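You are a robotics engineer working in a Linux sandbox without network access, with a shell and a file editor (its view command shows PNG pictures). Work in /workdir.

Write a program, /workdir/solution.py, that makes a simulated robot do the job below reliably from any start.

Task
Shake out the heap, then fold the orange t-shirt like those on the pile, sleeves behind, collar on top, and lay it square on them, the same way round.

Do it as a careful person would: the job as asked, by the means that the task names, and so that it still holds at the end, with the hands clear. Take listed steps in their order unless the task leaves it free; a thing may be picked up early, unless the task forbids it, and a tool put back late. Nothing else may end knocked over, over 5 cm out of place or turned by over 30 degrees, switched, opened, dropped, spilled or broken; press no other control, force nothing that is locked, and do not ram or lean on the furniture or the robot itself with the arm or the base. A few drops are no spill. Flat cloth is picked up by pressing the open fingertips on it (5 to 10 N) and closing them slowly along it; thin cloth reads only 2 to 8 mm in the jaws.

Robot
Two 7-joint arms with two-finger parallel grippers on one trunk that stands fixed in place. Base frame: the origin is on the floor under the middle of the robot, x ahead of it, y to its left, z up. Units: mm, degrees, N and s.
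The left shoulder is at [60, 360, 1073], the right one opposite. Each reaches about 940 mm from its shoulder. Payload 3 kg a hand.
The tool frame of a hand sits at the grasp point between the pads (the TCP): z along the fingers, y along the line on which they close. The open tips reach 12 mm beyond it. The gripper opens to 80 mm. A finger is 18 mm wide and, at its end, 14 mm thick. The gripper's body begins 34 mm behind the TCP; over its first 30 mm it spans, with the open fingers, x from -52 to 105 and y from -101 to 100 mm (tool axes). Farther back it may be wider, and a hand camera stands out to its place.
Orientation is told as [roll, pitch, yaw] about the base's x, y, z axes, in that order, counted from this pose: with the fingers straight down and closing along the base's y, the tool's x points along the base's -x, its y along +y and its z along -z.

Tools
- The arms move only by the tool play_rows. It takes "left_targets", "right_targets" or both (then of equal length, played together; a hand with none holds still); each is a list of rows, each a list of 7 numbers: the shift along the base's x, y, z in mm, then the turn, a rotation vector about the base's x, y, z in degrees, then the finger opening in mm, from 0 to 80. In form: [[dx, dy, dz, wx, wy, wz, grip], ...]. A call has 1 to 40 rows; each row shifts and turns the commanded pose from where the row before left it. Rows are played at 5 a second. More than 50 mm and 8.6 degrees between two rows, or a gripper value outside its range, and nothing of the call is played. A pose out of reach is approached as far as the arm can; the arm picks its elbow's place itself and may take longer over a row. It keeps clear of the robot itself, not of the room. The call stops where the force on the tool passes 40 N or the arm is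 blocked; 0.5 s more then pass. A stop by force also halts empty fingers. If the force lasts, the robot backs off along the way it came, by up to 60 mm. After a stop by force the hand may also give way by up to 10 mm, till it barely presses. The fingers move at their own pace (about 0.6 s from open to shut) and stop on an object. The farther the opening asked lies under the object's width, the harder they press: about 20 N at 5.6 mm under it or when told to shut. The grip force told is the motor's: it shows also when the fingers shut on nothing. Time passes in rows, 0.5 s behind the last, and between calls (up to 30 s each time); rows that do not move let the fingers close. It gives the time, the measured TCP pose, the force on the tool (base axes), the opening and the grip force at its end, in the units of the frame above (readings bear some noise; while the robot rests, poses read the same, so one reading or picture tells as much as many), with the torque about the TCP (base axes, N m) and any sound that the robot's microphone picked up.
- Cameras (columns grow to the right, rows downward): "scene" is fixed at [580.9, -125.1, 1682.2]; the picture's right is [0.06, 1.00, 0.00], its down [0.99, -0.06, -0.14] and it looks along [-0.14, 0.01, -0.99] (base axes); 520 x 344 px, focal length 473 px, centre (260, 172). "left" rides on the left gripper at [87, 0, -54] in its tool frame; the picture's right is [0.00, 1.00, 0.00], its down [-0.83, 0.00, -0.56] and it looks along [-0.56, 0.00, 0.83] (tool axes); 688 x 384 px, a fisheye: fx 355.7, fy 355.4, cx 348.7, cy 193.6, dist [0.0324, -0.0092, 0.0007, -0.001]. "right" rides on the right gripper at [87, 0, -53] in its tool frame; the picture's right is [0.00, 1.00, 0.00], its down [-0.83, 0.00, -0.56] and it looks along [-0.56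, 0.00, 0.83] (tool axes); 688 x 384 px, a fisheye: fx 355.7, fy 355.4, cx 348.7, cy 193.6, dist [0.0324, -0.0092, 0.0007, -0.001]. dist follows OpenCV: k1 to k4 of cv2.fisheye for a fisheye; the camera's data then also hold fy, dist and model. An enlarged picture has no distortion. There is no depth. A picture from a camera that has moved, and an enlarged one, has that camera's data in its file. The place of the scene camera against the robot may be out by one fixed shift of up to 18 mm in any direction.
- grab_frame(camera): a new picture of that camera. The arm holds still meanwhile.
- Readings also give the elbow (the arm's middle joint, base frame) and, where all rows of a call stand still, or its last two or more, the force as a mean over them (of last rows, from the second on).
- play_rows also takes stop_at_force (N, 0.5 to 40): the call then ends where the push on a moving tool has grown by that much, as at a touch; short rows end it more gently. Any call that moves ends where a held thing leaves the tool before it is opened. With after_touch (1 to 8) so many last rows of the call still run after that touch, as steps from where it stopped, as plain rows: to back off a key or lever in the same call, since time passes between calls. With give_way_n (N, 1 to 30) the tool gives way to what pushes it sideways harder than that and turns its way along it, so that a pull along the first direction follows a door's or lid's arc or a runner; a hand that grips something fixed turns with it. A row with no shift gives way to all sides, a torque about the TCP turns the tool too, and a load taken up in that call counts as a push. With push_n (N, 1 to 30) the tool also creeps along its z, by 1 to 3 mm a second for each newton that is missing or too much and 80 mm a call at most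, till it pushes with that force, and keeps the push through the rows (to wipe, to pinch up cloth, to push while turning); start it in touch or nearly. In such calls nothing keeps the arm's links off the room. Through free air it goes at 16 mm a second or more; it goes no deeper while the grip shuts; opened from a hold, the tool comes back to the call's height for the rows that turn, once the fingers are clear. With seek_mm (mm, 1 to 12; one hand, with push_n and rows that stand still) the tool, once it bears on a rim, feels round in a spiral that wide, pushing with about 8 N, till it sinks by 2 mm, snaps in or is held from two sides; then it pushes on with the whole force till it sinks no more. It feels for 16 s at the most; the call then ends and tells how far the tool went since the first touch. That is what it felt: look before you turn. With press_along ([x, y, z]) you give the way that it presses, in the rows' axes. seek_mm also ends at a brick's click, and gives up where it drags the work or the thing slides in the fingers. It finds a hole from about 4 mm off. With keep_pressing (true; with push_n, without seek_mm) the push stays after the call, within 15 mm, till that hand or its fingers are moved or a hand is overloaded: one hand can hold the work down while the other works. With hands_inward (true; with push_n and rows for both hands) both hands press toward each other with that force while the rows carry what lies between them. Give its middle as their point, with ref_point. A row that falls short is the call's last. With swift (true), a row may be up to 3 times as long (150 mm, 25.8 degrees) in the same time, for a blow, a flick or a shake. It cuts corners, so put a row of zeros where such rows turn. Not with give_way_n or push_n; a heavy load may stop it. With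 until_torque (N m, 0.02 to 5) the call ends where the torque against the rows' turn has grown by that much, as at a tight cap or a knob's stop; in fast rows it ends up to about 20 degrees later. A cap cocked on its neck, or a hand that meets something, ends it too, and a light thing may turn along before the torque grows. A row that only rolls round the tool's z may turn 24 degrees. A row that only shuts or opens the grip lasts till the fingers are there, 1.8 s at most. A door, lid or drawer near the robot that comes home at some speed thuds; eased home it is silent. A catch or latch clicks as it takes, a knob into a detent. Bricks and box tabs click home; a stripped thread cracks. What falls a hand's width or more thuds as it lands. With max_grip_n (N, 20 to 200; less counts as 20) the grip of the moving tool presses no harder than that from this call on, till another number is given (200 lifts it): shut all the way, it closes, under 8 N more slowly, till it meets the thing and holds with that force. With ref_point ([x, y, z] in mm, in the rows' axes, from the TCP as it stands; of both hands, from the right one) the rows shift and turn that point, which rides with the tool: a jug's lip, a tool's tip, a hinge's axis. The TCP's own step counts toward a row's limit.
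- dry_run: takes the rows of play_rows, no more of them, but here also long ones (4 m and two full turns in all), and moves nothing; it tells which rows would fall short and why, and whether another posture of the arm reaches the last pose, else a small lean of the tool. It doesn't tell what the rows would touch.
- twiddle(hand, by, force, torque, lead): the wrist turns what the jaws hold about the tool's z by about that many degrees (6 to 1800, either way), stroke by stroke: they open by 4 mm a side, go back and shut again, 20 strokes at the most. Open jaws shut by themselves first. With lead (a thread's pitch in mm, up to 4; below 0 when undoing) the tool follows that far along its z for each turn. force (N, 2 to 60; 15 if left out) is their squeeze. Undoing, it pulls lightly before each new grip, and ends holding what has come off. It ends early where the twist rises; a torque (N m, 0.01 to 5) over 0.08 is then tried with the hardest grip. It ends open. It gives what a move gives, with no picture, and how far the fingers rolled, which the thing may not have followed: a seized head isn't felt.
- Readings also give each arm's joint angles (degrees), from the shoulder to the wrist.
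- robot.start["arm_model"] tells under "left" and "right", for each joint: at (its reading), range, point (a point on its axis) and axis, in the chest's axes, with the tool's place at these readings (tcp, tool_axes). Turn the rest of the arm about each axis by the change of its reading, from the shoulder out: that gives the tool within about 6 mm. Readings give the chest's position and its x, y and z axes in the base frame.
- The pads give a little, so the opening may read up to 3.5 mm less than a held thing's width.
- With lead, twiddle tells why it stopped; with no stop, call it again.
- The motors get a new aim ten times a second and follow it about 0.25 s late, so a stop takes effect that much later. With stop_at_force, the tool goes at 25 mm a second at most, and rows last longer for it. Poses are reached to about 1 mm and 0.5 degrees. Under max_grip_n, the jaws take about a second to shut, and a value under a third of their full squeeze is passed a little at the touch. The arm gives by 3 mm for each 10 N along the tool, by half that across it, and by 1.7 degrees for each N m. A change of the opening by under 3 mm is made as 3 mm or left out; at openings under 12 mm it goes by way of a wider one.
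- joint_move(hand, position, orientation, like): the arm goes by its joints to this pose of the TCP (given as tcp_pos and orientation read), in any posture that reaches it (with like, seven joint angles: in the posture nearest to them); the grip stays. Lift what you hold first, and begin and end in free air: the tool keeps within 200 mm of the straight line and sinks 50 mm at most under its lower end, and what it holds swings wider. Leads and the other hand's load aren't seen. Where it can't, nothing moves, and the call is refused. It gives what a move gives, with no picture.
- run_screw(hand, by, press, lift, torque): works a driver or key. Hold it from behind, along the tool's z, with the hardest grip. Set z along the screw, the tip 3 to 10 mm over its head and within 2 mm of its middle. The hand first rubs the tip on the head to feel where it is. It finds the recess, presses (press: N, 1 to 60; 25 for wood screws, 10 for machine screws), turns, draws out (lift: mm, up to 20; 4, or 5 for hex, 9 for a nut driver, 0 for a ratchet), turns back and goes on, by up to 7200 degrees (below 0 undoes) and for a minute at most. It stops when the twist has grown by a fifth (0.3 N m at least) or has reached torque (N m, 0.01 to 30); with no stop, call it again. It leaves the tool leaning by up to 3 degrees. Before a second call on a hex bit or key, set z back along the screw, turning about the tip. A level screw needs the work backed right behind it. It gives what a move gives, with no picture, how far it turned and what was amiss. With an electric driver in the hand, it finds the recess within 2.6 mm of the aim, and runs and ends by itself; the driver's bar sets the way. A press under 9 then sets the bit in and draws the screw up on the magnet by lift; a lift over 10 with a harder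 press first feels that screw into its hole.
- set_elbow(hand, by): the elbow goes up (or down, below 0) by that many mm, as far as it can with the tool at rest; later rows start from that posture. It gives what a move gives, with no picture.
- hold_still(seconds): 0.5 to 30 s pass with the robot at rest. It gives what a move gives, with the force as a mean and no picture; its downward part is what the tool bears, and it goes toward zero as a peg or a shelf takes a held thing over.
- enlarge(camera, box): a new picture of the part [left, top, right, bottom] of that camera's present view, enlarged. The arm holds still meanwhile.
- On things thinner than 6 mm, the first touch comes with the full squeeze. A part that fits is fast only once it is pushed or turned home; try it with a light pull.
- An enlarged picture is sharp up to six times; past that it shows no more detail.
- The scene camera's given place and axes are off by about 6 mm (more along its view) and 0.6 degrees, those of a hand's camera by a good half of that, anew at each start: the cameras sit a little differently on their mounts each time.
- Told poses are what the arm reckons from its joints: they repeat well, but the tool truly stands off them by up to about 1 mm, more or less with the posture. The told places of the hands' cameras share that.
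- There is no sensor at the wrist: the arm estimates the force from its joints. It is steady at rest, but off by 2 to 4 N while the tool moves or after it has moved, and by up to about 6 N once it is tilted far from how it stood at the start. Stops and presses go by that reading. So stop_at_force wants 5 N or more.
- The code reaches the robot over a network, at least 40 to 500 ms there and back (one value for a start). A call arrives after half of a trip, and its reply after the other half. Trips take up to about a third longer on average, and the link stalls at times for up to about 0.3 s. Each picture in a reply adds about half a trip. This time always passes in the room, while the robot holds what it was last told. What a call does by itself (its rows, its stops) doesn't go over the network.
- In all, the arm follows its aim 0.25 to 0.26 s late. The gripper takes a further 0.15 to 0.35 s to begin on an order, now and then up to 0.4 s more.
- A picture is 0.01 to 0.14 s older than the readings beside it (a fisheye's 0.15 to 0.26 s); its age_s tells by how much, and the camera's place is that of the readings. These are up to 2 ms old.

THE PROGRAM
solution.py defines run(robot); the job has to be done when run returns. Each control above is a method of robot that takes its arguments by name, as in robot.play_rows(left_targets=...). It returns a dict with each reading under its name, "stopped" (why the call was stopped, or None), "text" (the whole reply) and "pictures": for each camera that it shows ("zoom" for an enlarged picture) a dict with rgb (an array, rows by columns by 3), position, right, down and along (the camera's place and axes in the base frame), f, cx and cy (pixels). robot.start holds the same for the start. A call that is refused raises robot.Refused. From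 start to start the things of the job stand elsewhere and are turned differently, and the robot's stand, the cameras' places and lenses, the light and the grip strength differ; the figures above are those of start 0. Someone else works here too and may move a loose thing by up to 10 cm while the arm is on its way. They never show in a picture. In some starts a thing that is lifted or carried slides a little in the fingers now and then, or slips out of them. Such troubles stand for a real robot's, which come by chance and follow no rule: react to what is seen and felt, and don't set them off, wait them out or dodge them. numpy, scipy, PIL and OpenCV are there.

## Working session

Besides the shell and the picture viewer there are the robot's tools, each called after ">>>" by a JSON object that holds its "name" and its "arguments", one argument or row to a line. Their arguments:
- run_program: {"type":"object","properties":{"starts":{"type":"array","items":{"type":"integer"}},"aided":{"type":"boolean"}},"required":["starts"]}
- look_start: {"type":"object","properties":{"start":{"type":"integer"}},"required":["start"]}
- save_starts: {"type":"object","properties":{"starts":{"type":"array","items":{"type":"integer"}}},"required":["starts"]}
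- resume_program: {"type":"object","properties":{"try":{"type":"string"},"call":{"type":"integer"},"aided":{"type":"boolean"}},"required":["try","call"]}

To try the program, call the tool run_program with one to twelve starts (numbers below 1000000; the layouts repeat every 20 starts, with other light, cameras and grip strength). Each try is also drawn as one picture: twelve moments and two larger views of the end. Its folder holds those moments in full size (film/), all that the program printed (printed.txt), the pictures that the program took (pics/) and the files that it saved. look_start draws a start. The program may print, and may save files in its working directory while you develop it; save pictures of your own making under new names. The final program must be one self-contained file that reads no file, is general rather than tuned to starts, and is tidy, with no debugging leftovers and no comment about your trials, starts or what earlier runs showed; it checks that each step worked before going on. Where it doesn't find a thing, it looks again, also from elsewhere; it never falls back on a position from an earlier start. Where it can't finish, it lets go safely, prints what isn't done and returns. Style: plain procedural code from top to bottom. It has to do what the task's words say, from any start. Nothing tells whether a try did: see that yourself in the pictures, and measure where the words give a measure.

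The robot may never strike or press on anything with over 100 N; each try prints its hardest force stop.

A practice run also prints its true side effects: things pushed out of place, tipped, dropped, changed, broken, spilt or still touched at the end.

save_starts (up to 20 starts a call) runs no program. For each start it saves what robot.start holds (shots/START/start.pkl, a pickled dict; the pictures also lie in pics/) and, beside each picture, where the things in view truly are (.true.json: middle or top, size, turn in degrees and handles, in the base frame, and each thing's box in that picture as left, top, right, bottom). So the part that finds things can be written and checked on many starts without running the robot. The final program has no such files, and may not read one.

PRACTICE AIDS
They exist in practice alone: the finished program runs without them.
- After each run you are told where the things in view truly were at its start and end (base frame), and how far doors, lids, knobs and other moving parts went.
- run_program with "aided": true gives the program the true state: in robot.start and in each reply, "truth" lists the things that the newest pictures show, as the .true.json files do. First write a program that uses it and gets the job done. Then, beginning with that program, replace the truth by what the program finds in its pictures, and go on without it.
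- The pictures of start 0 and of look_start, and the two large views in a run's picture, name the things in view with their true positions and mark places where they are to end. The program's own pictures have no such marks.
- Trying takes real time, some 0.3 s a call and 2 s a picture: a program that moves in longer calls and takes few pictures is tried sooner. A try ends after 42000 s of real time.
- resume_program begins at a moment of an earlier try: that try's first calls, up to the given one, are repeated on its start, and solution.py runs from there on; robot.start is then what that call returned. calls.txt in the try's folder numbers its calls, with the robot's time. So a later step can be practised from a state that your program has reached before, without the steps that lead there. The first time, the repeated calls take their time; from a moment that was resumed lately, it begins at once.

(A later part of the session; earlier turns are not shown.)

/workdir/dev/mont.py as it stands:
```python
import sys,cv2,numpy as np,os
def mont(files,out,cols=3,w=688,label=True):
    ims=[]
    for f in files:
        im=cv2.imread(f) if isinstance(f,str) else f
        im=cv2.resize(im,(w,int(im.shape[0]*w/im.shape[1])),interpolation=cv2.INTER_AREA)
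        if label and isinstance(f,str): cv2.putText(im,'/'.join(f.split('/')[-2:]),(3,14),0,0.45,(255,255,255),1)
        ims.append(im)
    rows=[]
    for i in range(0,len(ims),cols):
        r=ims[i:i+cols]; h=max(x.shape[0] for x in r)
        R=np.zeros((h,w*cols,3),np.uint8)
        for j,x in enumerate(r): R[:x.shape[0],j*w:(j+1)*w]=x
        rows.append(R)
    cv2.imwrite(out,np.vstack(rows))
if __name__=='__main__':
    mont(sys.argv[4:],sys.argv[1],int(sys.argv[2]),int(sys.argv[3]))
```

>>> {"name": "run_program", "arguments": {
  "starts": [0,1,4,5],
  "aided": true
}}

```text
start 0: the program ran to its end; ended at 83 s after 33 calls; force stops 0; side effects: none; picture: runs/004_start0/film.png
truly, at the start (base frame, mm): small t-shirt middle [612.0, -149.0, 772.0], its own corners (two of the hem, then the upper outer ends) [[691.0, -145.0, 741.0], [619.0, -154.0, 741.0], [563.0, -51.0, 741.0], [667.0, -226.0, 741.0]], the middle of its top edge [528.0, -127.0, 745.0], 20% lying open; folded t-shirt middle [594.0, 464.0, 771.0], turned -66.0 degrees; folded t-shirt middle [606.0, 460.0, 750.0], turned -69.0 degrees
truly, at the end (base frame, mm): small t-shirt middle [485.0, -46.0, 748.0], its own corners (two of the hem, then the upper outer ends) [[631.0, -208.0, 743.0], [607.0, 77.0, 742.0], [468.0, 176.0, 742.0], [419.0, -267.0, 755.0]], the middle of its top edge [526.0, -43.0, 758.0], 57% lying open; folded t-shirt middle [594.0, 464.0, 771.0], turned -66.0 degrees; folded t-shirt middle [606.0, 460.0, 750.0], turned -69.0 degrees
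 -300.3, 1226.8] [0.1, 0.4, 0.1] F [-0.1, 1.6, -1.6] gap 6.8 3.1 J [9.9, 4.4, -4.3, 90.0, 0.5, 86.0, 5.5]
      truth {'own_corners': [[638.0, -206.0, 922.0], [591.0, 75.0, 947.0], [655.0, 143.0, 1194.0], [643.0, -302.0, 1225.0]], 'neck': [690.0, -78.0, 1141.0], 'lies_open': 0.22, 'top_z': 1239.0}
[ 1129s real, clock 67.7] stretch (1 rows) stopped=None pics=[]
      left [639.3, 149.0, 1229.8] [-0.1, 0.0, -0.1] F [-0.7, -2.9, -0.7] gap 3.1 15.2 J [23.2, 11.1, -3.7, 80.8, 0.8, 88.0, 19.5]
      right [639.9, -310.1, 1226.9] [0.1, 0.5, 0.1] F [-1.1, 3.1, -1.3] gap 7.0 3.3 J [9.3, 4.4, -4.7, 90.0, 0.5, 86.0, 4.5]
      truth {'own_corners': [[634.0, -209.0, 936.0], [589.0, 71.0, 954.0], [652.0, 147.0, 1195.0], [644.0, -312.0, 1224.0]], 'neck': [688.0, -75.0, 1159.0], 'lies_open': 0.23, 'top_z': 1239.0}
[ 1133s real] snap span (344, 520, 3)
[ 1190s real, clock 72.0] lay flat (15 rows) stopped=None pics=[]
      left [450.6, 149.5, 776.1] [-0.1, -0.2, -0.1] F [-0.7, -2.8, -1.2] gap 3.1 15.0 J [30.8, 20.9, -1.9, 146.3, 3.0, 12.7, 26.1]
      right [449.6, -310.6, 775.1] [-0.2, 0.3, 0.2] F [-0.6, 2.5, -1.0] gap 7.0 3.6 J [9.5, 17.0, -1.6, 155.1, 2.2, 8.3, 5.5]
      truth {'own_corners': [[653.0, -208.0, 743.0], [592.0, 65.0, 742.0], [460.0, 152.0, 748.0], [453.0, -313.0, 773.0]], 'neck': [514.0, -77.0, 770.0], 'lies_open': 0.51, 'top_z': 795.0}
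[ 1223s real, clock 74.0] let go (3 rows) stopped=None pics=[]
      left [449.5, 150.2, 774.9] [-0.1, -0.1, 0.0] F [-1.4, -0.2, -1.0] gap 40.1 0.0 J [30.7, 21.0, -1.8, 146.5, 3.0, 12.4, 26.0]
      right [449.6, -311.8, 774.5] [-0.2, 0.3, 0.2] F [-0.7, -0.4, -0.7] gap 40.1 0.1 J [9.3, 17.0, -1.6, 155.1, 2.3, 8.3, 5.3]
      truth {'own_corners': [[631.0, -208.0, 743.0], [607.0, 77.0, 742.0], [468.0, 175.0, 747.0], [419.0, -267.0, 755.0]], 'neck': [526.0, -43.0, 758.0], 'lies_open': 0.57, 'top_z': 792.0}
[ 1246s real, clock 78.0] look (14 rows) stopped=None pics=[]
      left [500.5, 351.2, 1100.4] [-0.1, 0.2, 0.1] F [-2.0, 1.0, 0.7] gap 79.9 0.1 J [18.0, -20.5, -15.5, 135.1, -5.8, 65.0, 6.0]
      right [599.4, -98.3, 1250.0] [-0.3, 19.9, -0.1] F [-0.1, 1.2, 0.3] gap 79.9 0.1 J [19.3, 28.1, 5.8, 50.4, 6.1, 119.8, 27.1]
      truth {'own_corners': [[631.0, -208.0, 743.0], [607.0, 77.0, 742.0], [468.0, 176.0, 742.0], [419.0, -267.0, 755.0]], 'neck': [526.0, -43.0, 758.0], 'lies_open': 0.57, 'top_z': 792.0}
[ 1248s real] snap flat (384, 688, 3)
[ 1250s real] snap flatzoom (688, 688, 3)
[ 1257s real] snap flat (344, 520, 3)

start 1: the program ran to its end; ended at 75 s after 31 calls; force stops 0; side effects: none; picture: runs/004_start1/film.png
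truly, at the start (base frame, mm): small t-shirt middle [615.0, -153.0, 775.0], its own corners (two of the hem, then the upper outer ends) [[608.0, -197.0, 741.0], [588.0, -147.0, 742.0], [606.0, -37.0, 741.0], [673.0, -193.0, 741.0]], the middle of its top edge [616.0, -124.0, 797.0], 18% lying open; folded t-shirt middle [597.0, 464.0, 771.0], turned -119.0 degrees; folded t-shirt middle [601.0, 456.0, 750.0], turned -121.0 degrees
truly, at the end (base frame, mm): small t-shirt middle [480.0, -245.0, 759.0], its own corners (two of the hem, then the upper outer ends) [[523.0, -317.0, 741.0], [543.0, -273.0, 742.0], [387.0, -248.0, 726.0], [443.0, -288.0, 795.0]], the middle of its top edge [508.0, -113.0, 743.0], 28% lying open; folded t-shirt middle [597.0, 464.0, 771.0], turned -119.0 degrees; folded t-shirt middle [601.0, 456.0, 750.0], turned -121.0 degrees
 F [1.1, 24.8, -0.4] gap 10.5 21.5 J [26.2, 5.1, -18.8, 89.3, 2.9, 86.5, 5.8]
      truth {'own_corners': [[582.0, -275.0, 1055.0], [649.0, -225.0, 1102.0], [617.0, 104.0, 1222.0], [620.0, -267.0, 1240.0]], 'neck': [711.0, -73.0, 1124.0], 'lies_open': 0.21, 'top_z': 1248.0}
[ 1042s real, clock 58.5] stretch (1 rows) stopped=None pics=[]
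      left [638.3, 121.8, 1231.1] [-0.8, 0.1, -0.8] F [-0.5, -22.0, -0.2] gap 2.9 15.2 J [7.9, 13.4, 16.9, 78.1, -3.0, 88.8, 23.6]
      right [637.5, -282.9, 1228.0] [0.9, 0.5, 1.1] F [0.3, 20.3, -0.9] gap 9.4 18.4 J [25.6, 4.7, -19.3, 89.7, 2.5, 86.3, 5.1]
      truth {'own_corners': [[595.0, -301.0, 1055.0], [638.0, -246.0, 1099.0], [636.0, 122.0, 1223.0], [623.0, -279.0, 1240.0]], 'neck': [683.0, -92.0, 1104.0], 'lies_open': 0.19, 'top_z': 1246.0}
[ 1047s real] snap span (344, 520, 3)
[ 1113s real, clock 62.7] lay flat (15 rows) stopped=None pics=[]
      left [453.0, 127.8, 776.4] [-1.0, -0.4, -1.0] F [0.1, -30.3, 1.5] gap 4.5 18.2 J [16.2, 22.5, 11.1, 144.0, -15.4, 13.5, 40.5]
      right [452.2, -288.8, 776.3] [1.1, 0.5, 1.4] F [0.0, 28.9, 1.7] gap 9.8 21.7 J [22.5, 17.5, -8.2, 153.4, 21.0, 10.1, -7.3]
      truth {'own_corners': [[525.0, -290.0, 742.0], [534.0, -245.0, 741.0], [451.0, 129.0, 768.0], [438.0, -285.0, 789.0]], 'neck': [583.0, -92.0, 749.0], 'lies_open': 0.35, 'top_z': 802.0}
[ 1177s real, clock 66.3] let go (3 rows) stopped=None pics=[]
      left [454.7, 121.9, 778.2] [-0.1, 0.0, 0.1] F [-1.1, -1.3, 1.1] gap 40.0 0.0 J [17.6, 22.5, 10.7, 142.9, -15.1, 15.4, 42.2]
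      right [454.4, -282.3, 778.6] [1.7, 0.3, 2.2] F [0.5, 1.0, 1.0] gap 40.0 0.1 J [22.0, 17.3, -7.0, 153.1, 21.5, 10.4, -8.1]
      truth {'own_corners': [[523.0, -317.0, 741.0], [543.0, -273.0, 742.0], [386.0, -248.0, 727.0], [441.0, -287.0, 792.0]], 'neck': [508.0, -113.0, 743.0], 'lies_open': 0.28, 'top_z': 806.0}
[ 1203s real, clock 69.9] look (13 rows) stopped=None pics=[]
      left [496.6, 368.4, 1094.8] [0.1, 0.1, 0.1] F [-1.3, -0.6, 0.7] gap 80.0 0.0 J [-1.9, -20.3, 0.8, 136.5, 0.2, 63.8, -1.2]
      right [596.7, -116.2, 1243.7] [-2.3, 20.2, -2.0] F [0.1, 0.3, -0.8] gap 80.0 0.1 J [30.1, 25.4, -12.8, 55.9, 11.4, 118.9, 23.0]
      truth {'own_corners': [[523.0, -317.0, 741.0], [543.0, -273.0, 742.0], [387.0, -248.0, 726.0], [443.0, -288.0, 795.0]], 'neck': [508.0, -113.0, 743.0], 'lies_open': 0.28, 'top_z': 806.0}
[ 1205s real] snap flat (384, 688, 3)
[ 1208s real] snap flatzoom (688, 688, 3)
[ 1218s real] snap flat (344, 520, 3)

start 4: the program ran to its end; ended at 66 s after 35 calls; force stops 1, the hardest at 43 N; side effects: none; picture: runs/004_start4/film.png
truly, at the start (base frame, mm): small t-shirt middle [615.0, -127.0, 775.0], its own corners (two of the hem, then the upper outer ends) [[622.0, -83.0, 741.0], [642.0, -133.0, 742.0], [624.0, -243.0, 741.0], [557.0, -87.0, 741.0]], the middle of its top edge [614.0, -157.0, 796.0], 18% lying open
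truly, at the end (base frame, mm): small t-shirt middle [742.0, -339.0, 778.0], its own corners (two of the hem, then the upper outer ends) [[693.0, -294.0, 748.0], [691.0, -345.0, 762.0], [701.0, -384.0, 808.0], [795.0, -318.0, 741.0]], the middle of its top edge [733.0, -391.0, 764.0], 15% lying open
, 0.2, 1.7] F [1.1, 1.3, -0.2] gap 3.2 36.9 J [-4.8, 14.7, 8.2, 88.3, -1.7, 77.3, 1.9]
      truth {'own_corners': [[693.0, -295.0, 750.0], [688.0, -359.0, 813.0], [675.0, -331.0, 1136.0], [793.0, -314.0, 741.0]], 'neck': [719.0, -392.0, 964.0], 'lies_open': 0.13, 'top_z': 1160.0}
[  909s real, clock 55.2] stretch (1 rows) stopped=None pics=[]
      left [623.8, 46.0, 1161.9] [0.5, 22.8, -0.5] F [-1.5, 1.1, 1.0] gap 0.0 28.5 J [27.9, 62.3, -53.1, 5.1, 62.9, 135.3, 29.7]
      right [698.9, -341.8, 1145.2] [0.4, 0.2, 1.7] F [-0.1, 0.8, 0.1] gap 3.2 37.0 J [-5.3, 14.6, 7.9, 88.4, -1.6, 77.3, 1.0]
      truth {'own_corners': [[693.0, -295.0, 750.0], [687.0, -364.0, 813.0], [675.0, -340.0, 1136.0], [792.0, -322.0, 741.0]], 'neck': [718.0, -402.0, 964.0], 'lies_open': 0.12, 'top_z': 1160.0}
[  912s real] snap span (344, 520, 3)
[  937s real, clock 57.8] lay flat (15 rows) stopped=None pics=[]
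      left [665.7, 93.8, 1145.3] [0.5, 22.8, -0.4] F [-2.0, 1.2, 1.0] gap 0.0 28.2 J [34.1, 57.1, -54.4, 25.1, 51.1, 128.8, 15.3]
      right [719.2, -335.8, 1132.0] [0.4, 0.2, 1.7] F [0.3, -0.1, -1.8] gap 3.2 37.2 J [-4.6, 18.8, 8.0, 84.3, -2.3, 77.2, 1.8]
      truth {'own_corners': [[693.0, -295.0, 749.0], [686.0, -352.0, 803.0], [696.0, -334.0, 1123.0], [793.0, -322.0, 741.0]], 'neck': [726.0, -395.0, 953.0], 'lies_open': 0.12, 'top_z': 1147.0}
[  959s real, clock 59.5] let go (3 rows) stopped=None pics=[]
      left [665.7, 93.8, 1145.3] [0.5, 22.8, -0.4] F [-2.0, 1.2, 0.9] gap 40.0 0.0 J [34.1, 57.1, -54.4, 25.1, 51.1, 128.8, 15.3]
      right [719.2, -335.8, 1131.9] [0.4, 0.2, 1.7] F [0.3, -0.1, -1.1] gap 40.2 0.1 J [-4.6, 18.8, 8.0, 84.4, -2.3, 77.2, 1.8]
      truth {'own_corners': [[693.0, -294.0, 748.0], [691.0, -345.0, 762.0], [702.0, -384.0, 808.0], [795.0, -318.0, 741.0]], 'neck': [733.0, -391.0, 764.0], 'lies_open': 0.15, 'top_z': 857.0}
[  968s real, clock 60.5] look (11 rows) stopped=None pics=[]
      left [665.4, 93.8, 1148.9] [0.4, 22.6, -0.4] F [-1.1, 0.3, -0.8] gap 40.0 0.0 J [34.0, 56.6, -53.5, 25.1, 50.3, 128.7, 15.4]
      right [719.2, -336.2, 1165.5] [0.4, 0.2, 1.7] F [-0.9, 0.5, -1.0] gap 40.2 0.1 J [-4.4, 19.0, 7.9, 79.2, -2.2, 82.1, 1.7]
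      truth {'own_corners': [[693.0, -294.0, 748.0], [691.0, -345.0, 762.0], [701.0, -384.0, 808.0], [795.0, -318.0, 741.0]], 'neck': [733.0, -391.0, 764.0], 'lies_open': 0.15, 'top_z': 857.0}
[  970s real] snap flat (384, 688, 3)
[  972s real] snap flatzoom (688, 688, 3)
[  978s real] snap flat (344, 520, 3)

start 5: the program ran to its end; ended at 61 s after 35 calls; force stops 1, the hardest at 43 N; side effects: none; picture: runs/004_start5/film.png
truly, at the start (base frame, mm): small t-shirt middle [618.0, -131.0, 772.0], its own corners (two of the hem, then the upper outer ends) [[539.0, -136.0, 741.0], [611.0, -127.0, 741.0], [667.0, -229.0, 741.0], [563.0, -54.0, 741.0]], the middle of its top edge [702.0, -153.0, 745.0], 21% lying open
truly, at the end (base frame, mm): small t-shirt middle [715.0, -335.0, 774.0], its own corners (two of the hem, then the upper outer ends) [[756.0, -296.0, 742.0], [683.0, -285.0, 742.0], [645.0, -342.0, 751.0], [768.0, -295.0, 741.0]], the middle of its top edge [710.0, -382.0, 753.0], 17% lying open
146.0] [0.9, 0.0, 1.6] F [-1.6, -0.4, 0.0] gap 3.0 41.6 J [1.2, 14.3, 1.7, 88.7, 0.5, 77.0, 1.2]
      truth {'own_corners': [[757.0, -296.0, 742.0], [681.0, -259.0, 852.0], [675.0, -348.0, 1115.0], [767.0, -294.0, 741.0]], 'neck': [674.0, -347.0, 904.0], 'lies_open': 0.1, 'top_z': 1158.0}
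[  775s real, clock 51.7] stretch (1 rows) stopped=None pics=[]
      left [625.1, 56.4, 1174.7] [0.7, 21.6, -2.6] F [0.2, -0.9, -0.1] gap 0.0 32.2 J [28.4, 60.8, -55.6, 6.2, 62.4, 135.8, 25.6]
      right [698.3, -335.9, 1146.2] [0.9, 0.0, 1.5] F [-2.9, -0.6, 0.3] gap 3.0 41.6 J [0.7, 14.3, 1.4, 88.7, 0.6, 77.0, 0.4]
      truth {'own_corners': [[756.0, -296.0, 742.0], [683.0, -269.0, 852.0], [675.0, -357.0, 1116.0], [767.0, -294.0, 742.0]], 'neck': [673.0, -360.0, 905.0], 'lies_open': 0.1, 'top_z': 1158.0}
[  777s real] snap span (344, 520, 3)
[  797s real, clock 53.5] lay flat (15 rows) stopped=None pics=[]
      left [667.3, 98.5, 1154.4] [0.7, 21.2, -2.9] F [0.0, 0.8, 0.6] gap 0.0 32.4 J [35.0, 57.2, -58.7, 24.8, 52.7, 129.0, 11.6]
      right [719.0, -333.1, 1132.8] [0.9, 0.0, 1.6] F [-2.0, -1.8, 0.5] gap 3.0 42.1 J [0.9, 18.6, 1.4, 84.5, 0.5, 76.9, 0.6]
      truth {'own_corners': [[755.0, -296.0, 742.0], [692.0, -271.0, 839.0], [696.0, -354.0, 1102.0], [766.0, -293.0, 743.0]], 'neck': [694.0, -356.0, 891.0], 'lies_open': 0.09, 'top_z': 1144.0}
[  821s real, clock 55.2] let go (3 rows) stopped=None pics=[]
      left [667.6, 98.7, 1154.2] [0.7, 21.2, -2.9] F [0.0, 0.7, 0.7] gap 40.0 0.1 J [35.0, 57.1, -58.7, 24.9, 52.7, 128.9, 11.6]
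      right [719.1, -333.1, 1132.8] [0.9, 0.0, 1.6] F [-1.7, -1.8, 0.7] gap 40.0 0.2 J [0.9, 18.6, 1.4, 84.5, 0.5, 76.9, 0.6]
      truth {'own_corners': [[756.0, -296.0, 742.0], [683.0, -285.0, 742.0], [645.0, -342.0, 752.0], [768.0, -295.0, 741.0]], 'neck': [710.0, -381.0, 753.0], 'lies_open': 0.17, 'top_z': 845.0}
[  833s real, clock 56.1] look (11 rows) stopped=None pics=[]
      left [667.4, 98.9, 1157.2] [0.6, 21.0, -2.9] F [-0.2, 1.0, 0.0] gap 40.0 0.1 J [35.0, 56.7, -58.3, 25.0, 52.2, 128.9, 11.6]
      right [719.0, -333.9, 1165.9] [0.8, 0.0, 1.6] F [-0.7, -1.1, -0.6] gap 40.0 0.0 J [0.9, 18.7, 1.4, 79.4, 0.3, 81.9, 0.6]
      truth {'own_corners': [[756.0, -296.0, 742.0], [683.0, -285.0, 742.0], [645.0, -342.0, 751.0], [768.0, -295.0, 741.0]], 'neck': [710.0, -382.0, 753.0], 'lies_open': 0.17, 'top_z': 845.0}
[  836s real] snap flat (384, 688, 3)
[  838s real] snap flatzoom (688, 688, 3)
[  844s real] snap flat (344, 520, 3)
```

```bash
ls /workdir/runs
```

```text
002_start1
003_start0
004_start0
004_start1
004_start4
004_start5
```

```bash
cd /workdir; cat > dev/log.py <<'EOF'
import sys,re
for l in open(sys.argv[1]+'/printed.txt'):
    if re.match(r'(clock|left_|right_|chest|left j|right j)',l): continue
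    l=l.rstrip().replace('.0,',',').replace('.0]',']').replace(' pics=[]','').replace(' stopped=None','').replace("'",'').replace(', ',',')
    if len(sys.argv)<3: l=re.sub(r' J \[.*','',l)
    print(l.strip()[:260])
EOF
python3 dev/log.py runs/004_start0 | head -95; python3 dev/mont.py pics/m.png 3 640 runs/004_start0/[01]*_*.png
```

```text
[    5s real,clock 3.2] side (12 rows)
left [626.9,122.6,1006.1] [0,0,0] F [-2,1.2,1.4] gap 79.9 0.0
right [560,-429.7,1100.6] [-0.2,-50.2,80] F [0.4,0.4,-5.2] gap 79.9 0.2
truth {own_corners: [[691,-145,741],[619,-154,741],[563,-51,741],[667,-226,741]],neck: [528,-127,745],lies_open: 0.2,top_z: 851.0}
[   18s real,clock 5.6] to pinch (8 rows)
left [571.4,-67.9,763.4] [-0.1,-0.2,26.5] F [-1,0.8,1.6] gap 50.0 0.0
right [559.8,-429.3,1100.9] [-0.3,-50.1,80.1] F [0.2,1.3,-5] gap 79.9 0.0
truth {own_corners: [[691,-145,741],[619,-152,741],[564,-52,741],[667,-226,741]],neck: [526,-125,744],lies_open: 0.2,top_z: 830.0}
[  131s real,clock 10.1] pinch (9 rows)
left [571.6,-68.1,758.5] [-0.4,0,26.6] F [-1.4,-1.1,7.9] gap 3.4 15.8
right [559.9,-429.4,1100.8] [-0.3,-50.1,80.1] F [0.2,1.8,-5.3] gap 79.9 0.1
truth {own_corners: [[691,-144,741],[613,-137,741],[559,-46,748],[667,-226,741]],neck: [522,-121,744],lies_open: 0.21,top_z: 823.0}
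left
[  207s real,clock 14.1] lift (16 rows)
left [540.5,50.3,1386.1] [0.5,-29.9,-30.2] F [-1.1,0.6,-1.8] gap 3.2 15.2
right [560.2,-429.5,1100.6] [-0.2,-50.1,80.1] F [0.1,1.8,-5.3] gap 79.9 0.1
truth {own_corners: [[473,92,934],[565,87,1085],[558,71,1378],[559,105,941]],neck: [529,-18,1159],lies_open: 0.12,top_z: 1395.0}
[  220s real] snap hang (384,688,3)
[  255s real,clock 16.9] shake (7 rows)
left [539.4,50.8,1386.5] [0.4,-30,-30.1] F [-1.5,0.5,-0.5] gap 3.2 15.5
right [560,-429.5,1100.7] [-0.2,-50.1,80.1] F [-0.3,0.9,-4.7] gap 79.9 0.0
truth {own_corners: [[498,32,922],[534,100,1084],[561,72,1378],[524,98,930]],neck: [555,-7,1151],lies_open: 0.09,top_z: 1395.0}
[  261s real] snap hang (384,688,3)
far 0 466.7200981316318
[  351s real,clock 23] lay (24 rows)
left [600.5,229.9,830] [-0.1,0,-0.3] F [-0.3,1.6,-0.2] gap 3.2 15.7
right [619.8,-300.4,1150.8] [0.4,24.8,0] F [-0.8,-0.9,0.9] gap 79.9 0.1
truth {own_corners: [[543,-92,742],[592,3,752],[611,256,804],[578,-26,741]],neck: [635,36,776],lies_open: 0.29,top_z: 843.0}
[  358s real] snap strip (384,688,3)
[  367s real] snap stripzoom (688,688,3)
[  420s real,clock 27] to pinch (11 rows)
left [600.5,229.8,830] [0,0.1,-0.3] F [-0.9,0.6,-1.3] gap 3.2 15.5
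right [547,-68.6,763.6] [0,0.1,-10.1] F [-1.2,-0.1,3] gap 50.0 0.0
truth {own_corners: [[544,-92,741],[592,4,751],[612,256,804],[583,-25,741]],neck: [632,34,775],lies_open: 0.28,top_z: 843.0}
[  643s real,clock 35.7] pinch (9 rows)
left [600.6,229.9,829.9] [0,0.1,-0.3] F [-0.8,-0.1,-1.8] gap 3.2 15.2
right [547.8,-67.3,762] [0.2,-0.4,-10] F [-1.2,0.3,7.1] gap 8.5 7.5
truth {own_corners: [[545,-91,741],[591,-2,752],[601,257,816],[583,-30,741]],neck: [705,70,747],lies_open: 0.35,top_z: 843.0}
lef
[  691s real,clock 38.7] spread (11 rows)
left [697.2,107,1150.4] [-0.1,-0.2,0.3] F [-1,-15.7,-2.1] gap 4.3 17.2
right [697.8,-308.8,1148.7] [0.6,0.6,0.2] F [-1.8,17,0.3] gap 4.7 20.0
truth {own_corners: [[687,-337,1037],[735,-184,1031],[697,124,1129],[722,-215,858]],neck: [698,-6,961],lies_open: 0.18,top_z: 1167.0}
[  696s real] snap diag (344,520,3)
[  753s real,clock 42.4] lay diag (12 rows)
left [473.3,117.9,775.9] [0,-0.5,0.3] F [-0.7,-18,-0.2] gap 4.1 17.2
right [471.5,-320.5,774.5] [0.3,0.5,0.4] F [-2.1,16.2,1] gap 7.9 19.9
truth {own_corners: [[593,-299,753],[576,-184,764],[474,135,751],[711,-216,741]],neck: [654,29,741],lies_open: 0.58,top_z: 793.0}
[  792s real,clock 44.7] let go (3 rows)
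left [472.7,124.6,774] [0.1,-0.1,0.3] F [-0.4,0.3,-1.2] gap 3.1 14.5
right [471.7,-321,774.7] [0.4,0.6,0.4] F [-1.2,-0.5,0.1] gap 40.1 0.0
truth {own_corners: [[376,71,728],[496,43,758],[477,150,759],[496,-153,741]],neck: [638,48,747],lies_open: 0.35,top_z: 805.0}
[  838s real,clock 47.8] look (11 rows)
left [472.6,124.5,774] [0.1,-0.2,0.3] F [-0.4,1.4,0] gap 3.1 14.8
right [619.5,-223.7,1199.2] [-1.1,24.9,-0.5] F [-0.5,0.8,-0.3] gap 79.9 0.1
truth {own_corners: [[376,71,728],[496,42,758],[477,150,759],[496,-153,741]],neck: [637,48,744],lies_open: 0.35,top_z: 805.0}
[  845s real] snap diag (384,688,3)
[  852s real] snap diagzoom (688,688,3)
[  898s real,clock 51.9] to pinch (11 rows)
left [472.8,124.7,774] [0.1,-0.1,0.3] F [-2.5,1.2,1.5] gap 3.1 14.7
right [498.3,-136,761.2] [-0.1,0.1,-7.4] F [-1.4,-1.1,-0.8] gap 50.0 0.3
truth {own_corners: [[376,71,728],[496,43,758],[477,150,759],[498,-152,741]],neck: [638,48,744],lies_open: 0.35,top_z: 805.0}
[ 1038s real,clock 61.1] pinch (9 rows)
left [472.6,124.6,774.1] [0.1,-0.2,0.3] F [-2.6,1.3,1.5] gap 3.1 14.5
right [498.5,-134.6,756.3] [0.2,-0.2,-7.8] F [-1,0.7,6.6] gap 6.8 3.3
truth {own_corners: [[373,54,725],[493,39,757],[477,150,759],[502,-137,755]],neck: [632,38,743],lies_open: 0.35,top_z: 805.0}
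[ 1085s real,clock 64.5] spread (12 rows)
left [639.3,120.1,1230] [0,0,0] F [-0.5,-0.2,-0.4] gap 3.1 14.8
right [639.9,-281.3,1226.9] [0,0.5,0.1] F [-0.7,-0.6,-0.3] gap 6.5 2.2
truth {own_corners: [[655,-204,906],[614,86,936],[654,132,1196],[644,-283,1225]],neck: [696,-78,1115],lies_open: 0.23,top_z: 1239.0}
[ 1100s real,clock 65.7] stretch (1 rows)
left [639.6,129.6,1230] [0,0,-0.1] F [-1.2,-1.2,0.7] gap 3.1 15.3
right [639.4,-290.7,1226.6] [0,0.4,0.1] F [-0.9,0.2,-0.8] gap 6.5 2.5
truth {own_corners: [[638,-205,912],[597,82,941],[655,138,1194],[643,-292,1225]],neck: [694,-79,1127],lies_open: 0.23,top_z: 1239.0}
[ 1113s real,clock 66.7] stretch (1 rows)
left [639.8,139,1229.7] [0,-0.1,-0.1] F [-2.1,-0.1,-1.4] gap 3.1 15.6
right [639.3,-300.3,1226.8] [0.1,0.4,0.1] F [-0.1,1.6,-1.6] gap 6.8 3.1
truth {own_corners: [[638,-206,922],[591,75,947],[655,143,1194],[643,-302,1225]],neck: [690,-78,1141],lies_open: 0.22,top_z: 1239.0}
[ 1129s real,clock 67.7] stretch (1 rows)
left [639.3,149,1229.8] [-0.1,0,-0.1] F [-0.7,-2.9,-0.7] gap 3.1 15.2
right [639.9,-310.1,1226.9] [0.1,0.5,0.1] F [-1.1,3.1,-1.3] gap 7.0 3.3
truth {own_corners: [[634,-209,936],[589,71,954],[652,147,1195],[644,-312,1224]],neck: [688,-75,1159],lies_open: 0.23,top_z: 1239.0}
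[ 1133s real] snap span (344,520,3)
[ 1190s real,clock 72] lay flat (15 rows)
left [450.6,149.5,776.1] [-0.1,-0.2,-0.1] F [-0.7,-2.8,-1.2] gap 3.1 15.0
right [449.6,-310.6,775.1] [-0.2,0.3,0.2] F [-0.6,2.5,-1] gap 7.0 3.6
truth {own_corners: [[653,-208,743],[592,65,742],[460,152,748],[453,-313,773]],neck: [514,-77,770],lies_open: 0.51,top_z: 795.0}
[ 1223s real,clock 74] let go (3 rows)
left [449.5,150.2,774.9] [-0.1,-0.1,0] F [-1.4,-0.2,-1] gap 40.1 0.0
right [449.6,-311.8,774.5] [-0.2,0.3,0.2] F [-0.7,-0.4,-0.7] gap 40.1 0.1
truth {own_corners: [[631,-208,743],[607,77,742],[468,175,747],[419,-267,755]],neck: [526,-43,758],lies_open: 0.57,top_z: 792.0}
[ 1246s real,clock 78] look (14 rows)
left [500.5,351.2,1100.4] [-0.1,0.2,0.1] F [-2,1,0.7] gap 79.9 0.1
right [599.4,-98.3,1250] [-0.3,19.9,-0.1] F [-0.1,1.2,0.3] gap 79.9 0.1
truth {own_corners: [[631,-208,743],[607,77,742],[468,176,742],[419,-267,755]],neck: [526,-43,758],lies_open: 0.57,top_z: 792.0}
```

View /workdir/pics/m.png

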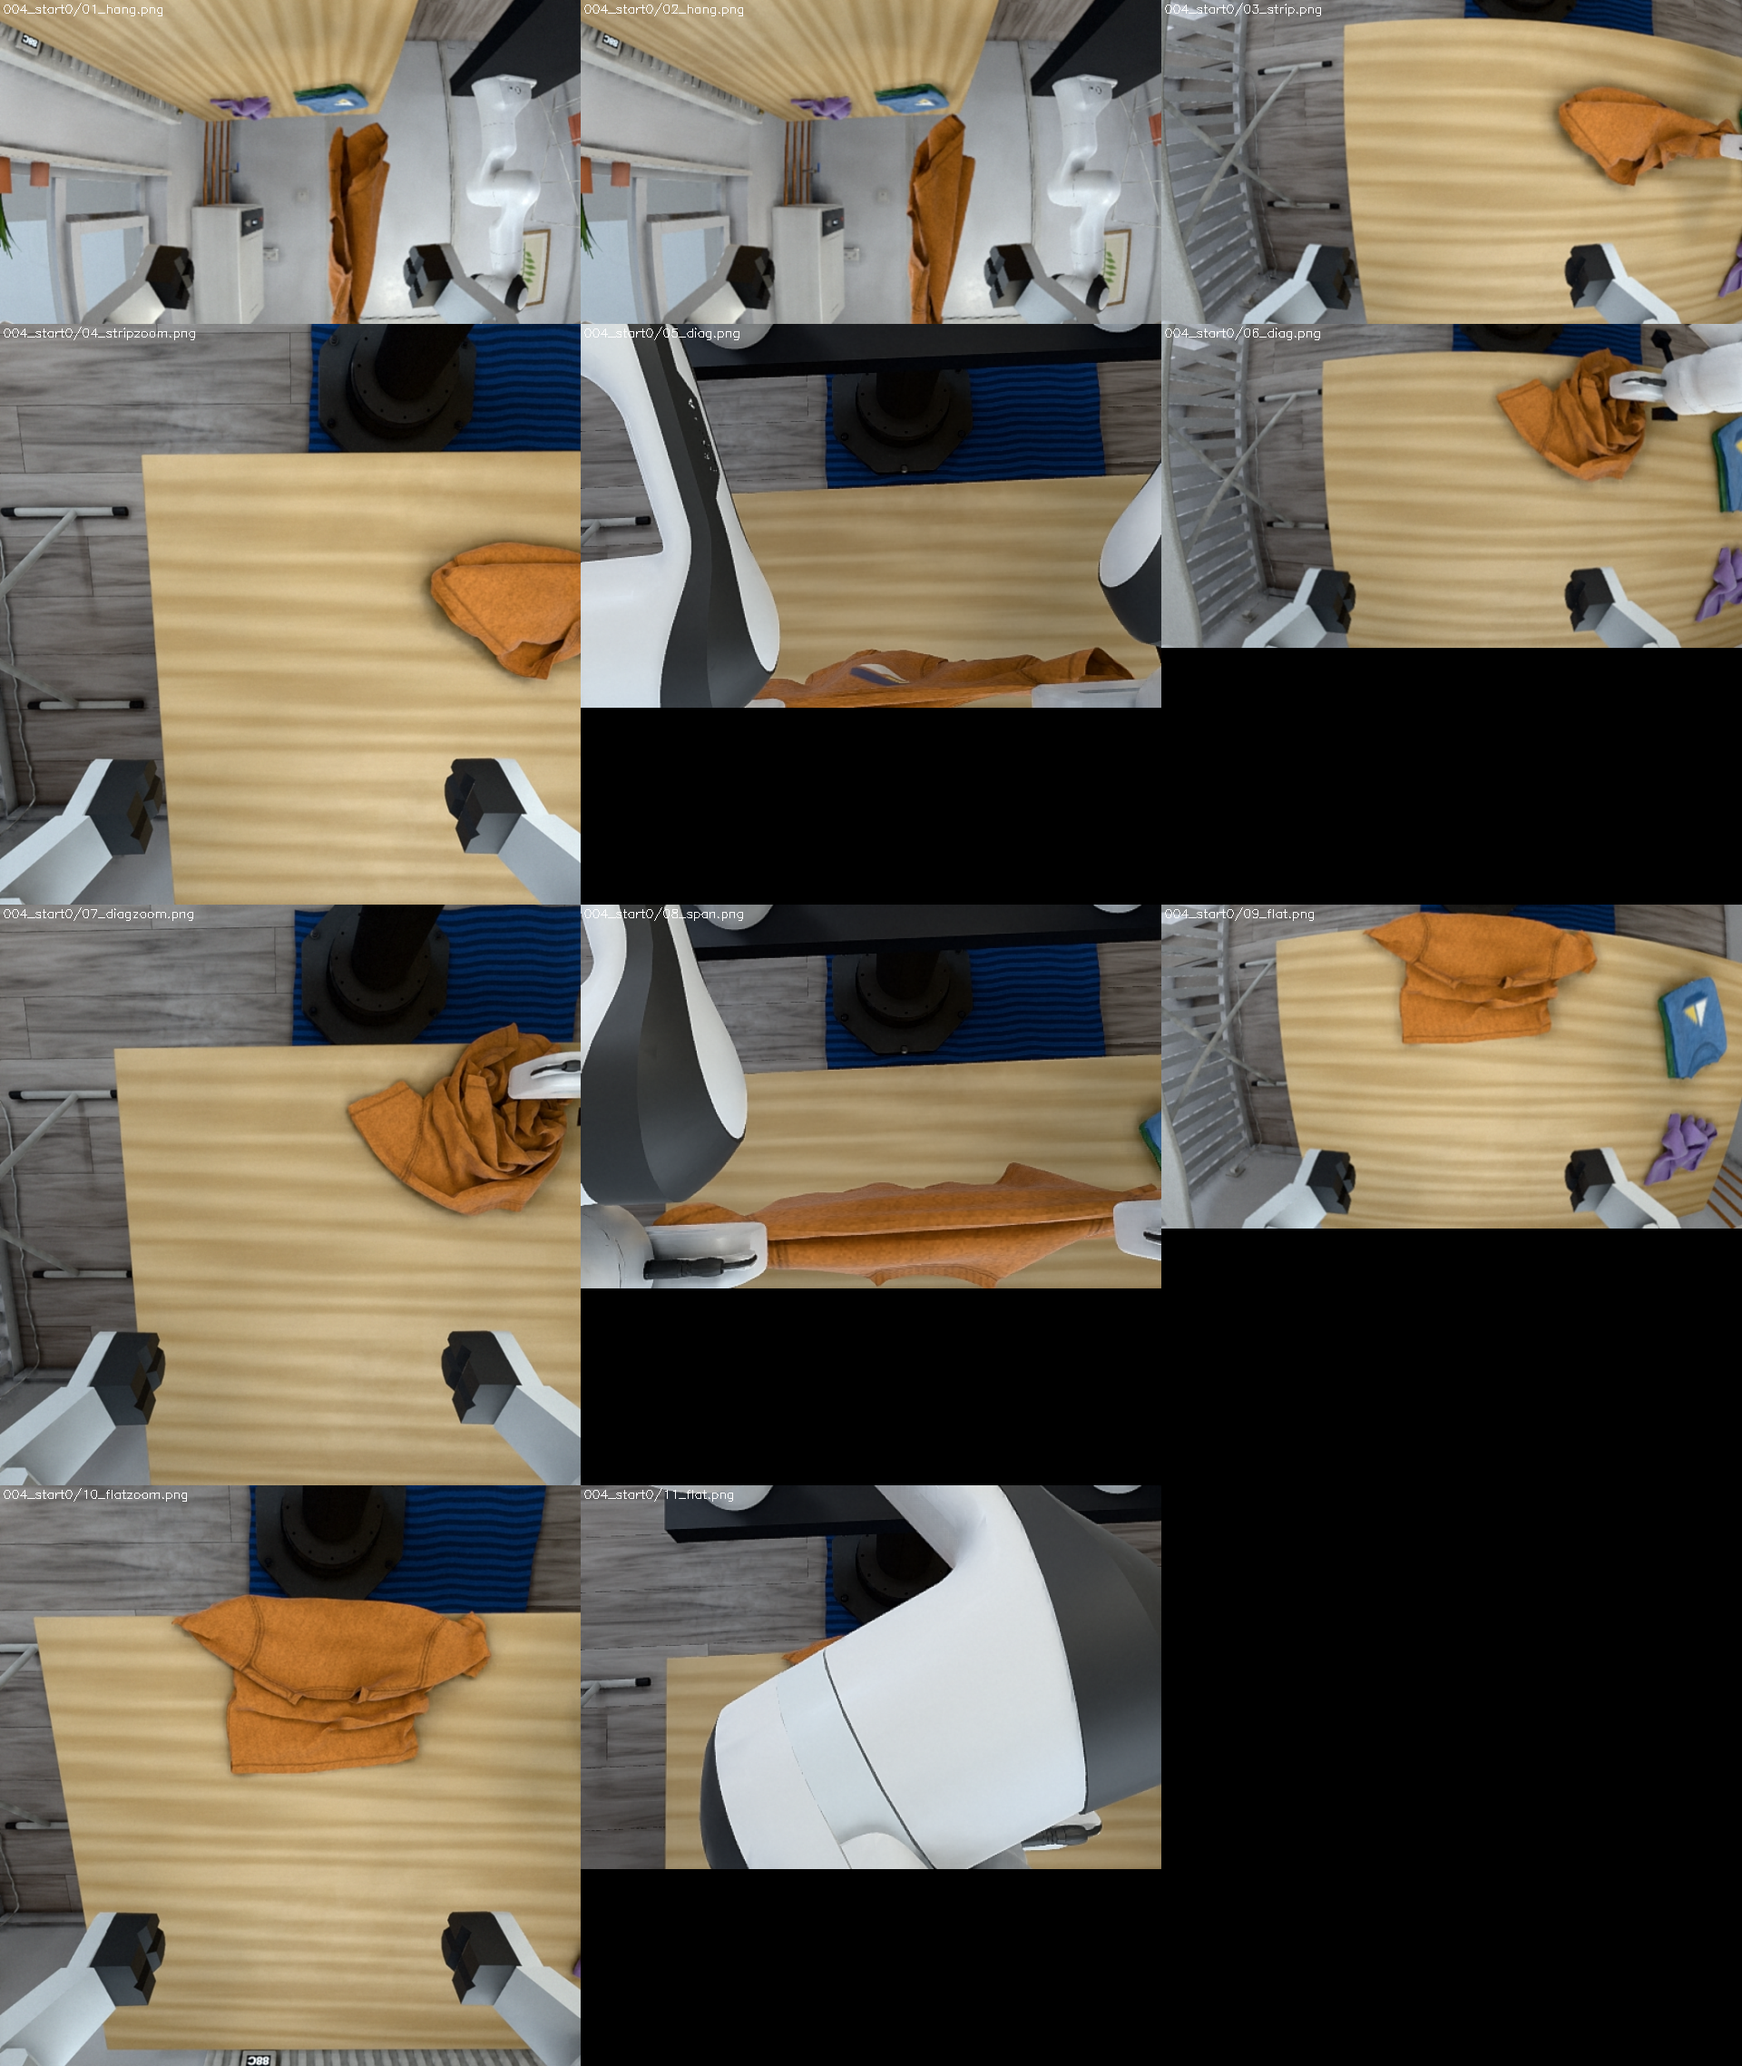

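```bash
cd /workdir; python3 dev/log.py runs/004_start4 x| head -48 | cut -c1-200; python3 dev/mont.py pics/m.png 4 480 runs/004_start[145]/0[1236]_*.png
```

```text
[    5s real,clock 3.1] side (12 rows)
left [560.2,329.3,1100] [-0.2,-50.2,-80.1] F [-1.9,-0.9,1] gap 80.0 0.0 J [68.4,-32.9,-72.2,132.9,23.4,53.5,-96.2]
right [458.1,-307.2,1052.9] [-0.1,0,-0.1] F [0,0.2,-0.1] gap 80.0 0.1 J [2.8,-24.3,4.6,146.5,2.2,57.8,5.9]
truth {own_corners: [[622,-83,741],[642,-133,742],[624,-243,741],[557,-87,741]],neck: [614,-157,796],lies_open: 0.18,top_z: 857.0}
[   17s real,clock 6.6] to pinch (14 rows)
left [560.5,329.5,1100.1] [-0.2,-50.2,-79.9] F [-0.8,-0.1,0.9] gap 80.0 0.1 J [68.3,-32.8,-72.1,132.9,23.4,53.3,-96]
right [623,-225.5,762.4] [0,-0.1,94.7] F [-0.6,1.6,-0.1] gap 49.9 0.0 J [7,36.1,5.8,118.6,-7.8,25.6,-75.9]
truth {own_corners: [[622,-83,741],[642,-133,742],[625,-245,741],[557,-87,741]],neck: [620,-159,792],lies_open: 0.18,top_z: 856.0}
[   84s real,clock 9.4] pinch (9 rows)
left [560.6,329.7,1100.1] [-0.2,-50.2,-79.9] F [-1.1,0,1] gap 80.0 0.1 J [68.3,-32.9,-72.1,132.9,23.4,53.3,-96]
right [624.1,-224.4,756.6] [-0.2,0.1,94.4] F [0.6,0,6.3] gap 3.7 37.4 J [7.4,37,5.5,118.3,-8.1,24.9,-75.3]
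truth {own_corners: [[622,-83,741],[642,-133,742],[623,-252,742],[557,-87,741]],neck: [620,-157,788],lies_open: 0.18,top_z: 855.0}

[  154s real,clock 13.3] lift (16 rows)
left [560.8,329.4,1099.9] [-0.2,-50.1,-79.9] F [-1.5,-1.1,0.3] gap 80.0 0.0 J [68.2,-32.9,-72.1,132.9,23.4,53.3,-96]
right [538.3,-151.5,1385.8] [0.5,-29.9,29.8] F [1.9,-0.7,-1.7] gap 3.7 37.0 J [1.6,-20.8,15.7,103.4,12.9,67.7,-13.9]
truth {own_corners: [[558,-164,940],[516,-64,1099],[527,-161,1359],[606,-125,992]],neck: [590,-205,1227],lies_open: 0.11,top_z: 1404.0}
[  164s real] snap hang (384,688,3)
[  215s real,clock 15.9] shake (7 rows)
left [560.7,329.5,1100] [-0.2,-50.2,-79.9] F [-1.6,-0.9,1] gap 80.0 0.2 J [68.3,-32.9,-72.1,132.9,23.4,53.3,-96]
right [538.4,-151.2,1386] [0.4,-29.9,29.9] F [0.5,0.2,-0.9] gap 3.7 36.9 J [2.7,-20.7,14.9,103.4,12.5,67.6,-13.8]
truth {own_corners: [[565,-173,928],[486,-100,1087],[527,-161,1359],[597,-133,985]],neck: [571,-205,1224],lies_open: 0.1,top_z: 1405.0}
[  222s real] snap hang (384,688,3)
far 0 459.2894512178567
[  338s real,clock 22.7] lay (24 rows)
left [619.3,99.9,1150] [-0.2,24.9,-0.2] F [-1.9,0.5,0.1] gap 80.0 0.1 J [45.3,34.4,-38.1,61.8,26.1,114.1,13.3]
right [599.8,-429.4,830.2] [0.2,-0.2,0.1] F [-0.9,0.2,0.3] gap 3.7 37.0 J [-12.1,22.7,4.5,128.4,-3,28.8,-5.5]
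truth {own_corners: [[613,-139,741],[554,-187,743],[575,-433,814],[664,-70,753]],neck: [626,-303,742],lies_open: 0.28,top_z: 849.0}
[  345s real] snap strip (384,688,3)
[  354s real] snap stripzoom (688,688,3)
[  430s real,clock 27.1] to pinch (14 rows)
left [612.1,-160.9,764.6] [0.5,0.2,-92.6] F [-1,0.8,5.4] gap 49.9 0.0 J [55.1,64.4,-18.1,65.4,19.9,52.9,-57.7]
right [599.9,-429.1,830.5] [0.2,-0.3,0.1] F [-1,-0.4,-0.1] gap 3.7 36.7 J [-12.1,22.7,4.5,128.4,-3,28.8,-5.4]
truth {own_corners: [[613,-140,741],[554,-188,741],[575,-432,814],[665,-73,752]],neck: [626,-305,742],lies_open: 0.29,top_z: 849.0}
[  541s real,clock 31] pinch (9 rows)
left [612.7,-160.9,764.2] [0.3,-0.1,-92.4] F [0.6,-1,6.6] gap 7.4 27.2 J [54.9,64.4,-17.8,65.2,20,52.9,-57.8]
right [599.9,-429.2,830.2] [0.3,-0.2,0.1] F [-1.2,-0.7,-0.6] gap 3.7 36.4 J [-12.1,22.7,4.5,128.4,-3,28.8,-5.5]
truth {own_corners: [[611,-139,741],[555,-187,742],[575,-433,814],[664,-75,753]],neck: [627,-306,742],lies_open: 0.27,top_z: 849.0}
l
[  614s real,clock 34.2] spread (12 rows)
left [694.8,94,1145.5] [-1.3,0.5,-2.3] F [-0.7,-38.6,0.2] gap 11.0 37.5 J [53,31.2,-43.9,72.2,22.5,84.9,9]
right [697.9,-290.3,1150.4] [0.3,0,2] F [0.1,37.3,-1.1] gap 7.4 36.7 J [-2.2,15,9.8,87.2,-2.3,77.9,5.7]
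truth {own_corners: [[672,91,984],[713,-45,952],[674,-285,1140],[650,122,1048]],neck: [721,-77,1086],lies_open: 0.15,top_z: 1165.0}
[  620s real] snap diag (344,520,3)
[  646s real,clock 35.8] lay diag (12 rows) stopped=stopped in row 3 (left hand): the force on the tool passed its limit at 43 N (the readings are from after the stop); the commanded pose is now the m
left [716.3,88.3,1111.7] [-2,1.1,-3.4] F [1.2,-20.6,-4.1] gap 8.0 30.0 J [49.2,35.4,-40.8,69.6,24.6,83.4,7.4]
right [720,-282.9,1113.8] [0.9,0.6,3.4] F [2.8,19.6,-6.4] gap 4.2 37.1 J [-1.8,19.6,9.9,85.8,-2.5,75.3,4.8]
truth {own_corners: [[682,96,948],[747,-50,903],[696,-283,1104],[687,127,1013]],neck: [749,-82,1051],lies_open: 0.16,top_z: 1128.0}
```

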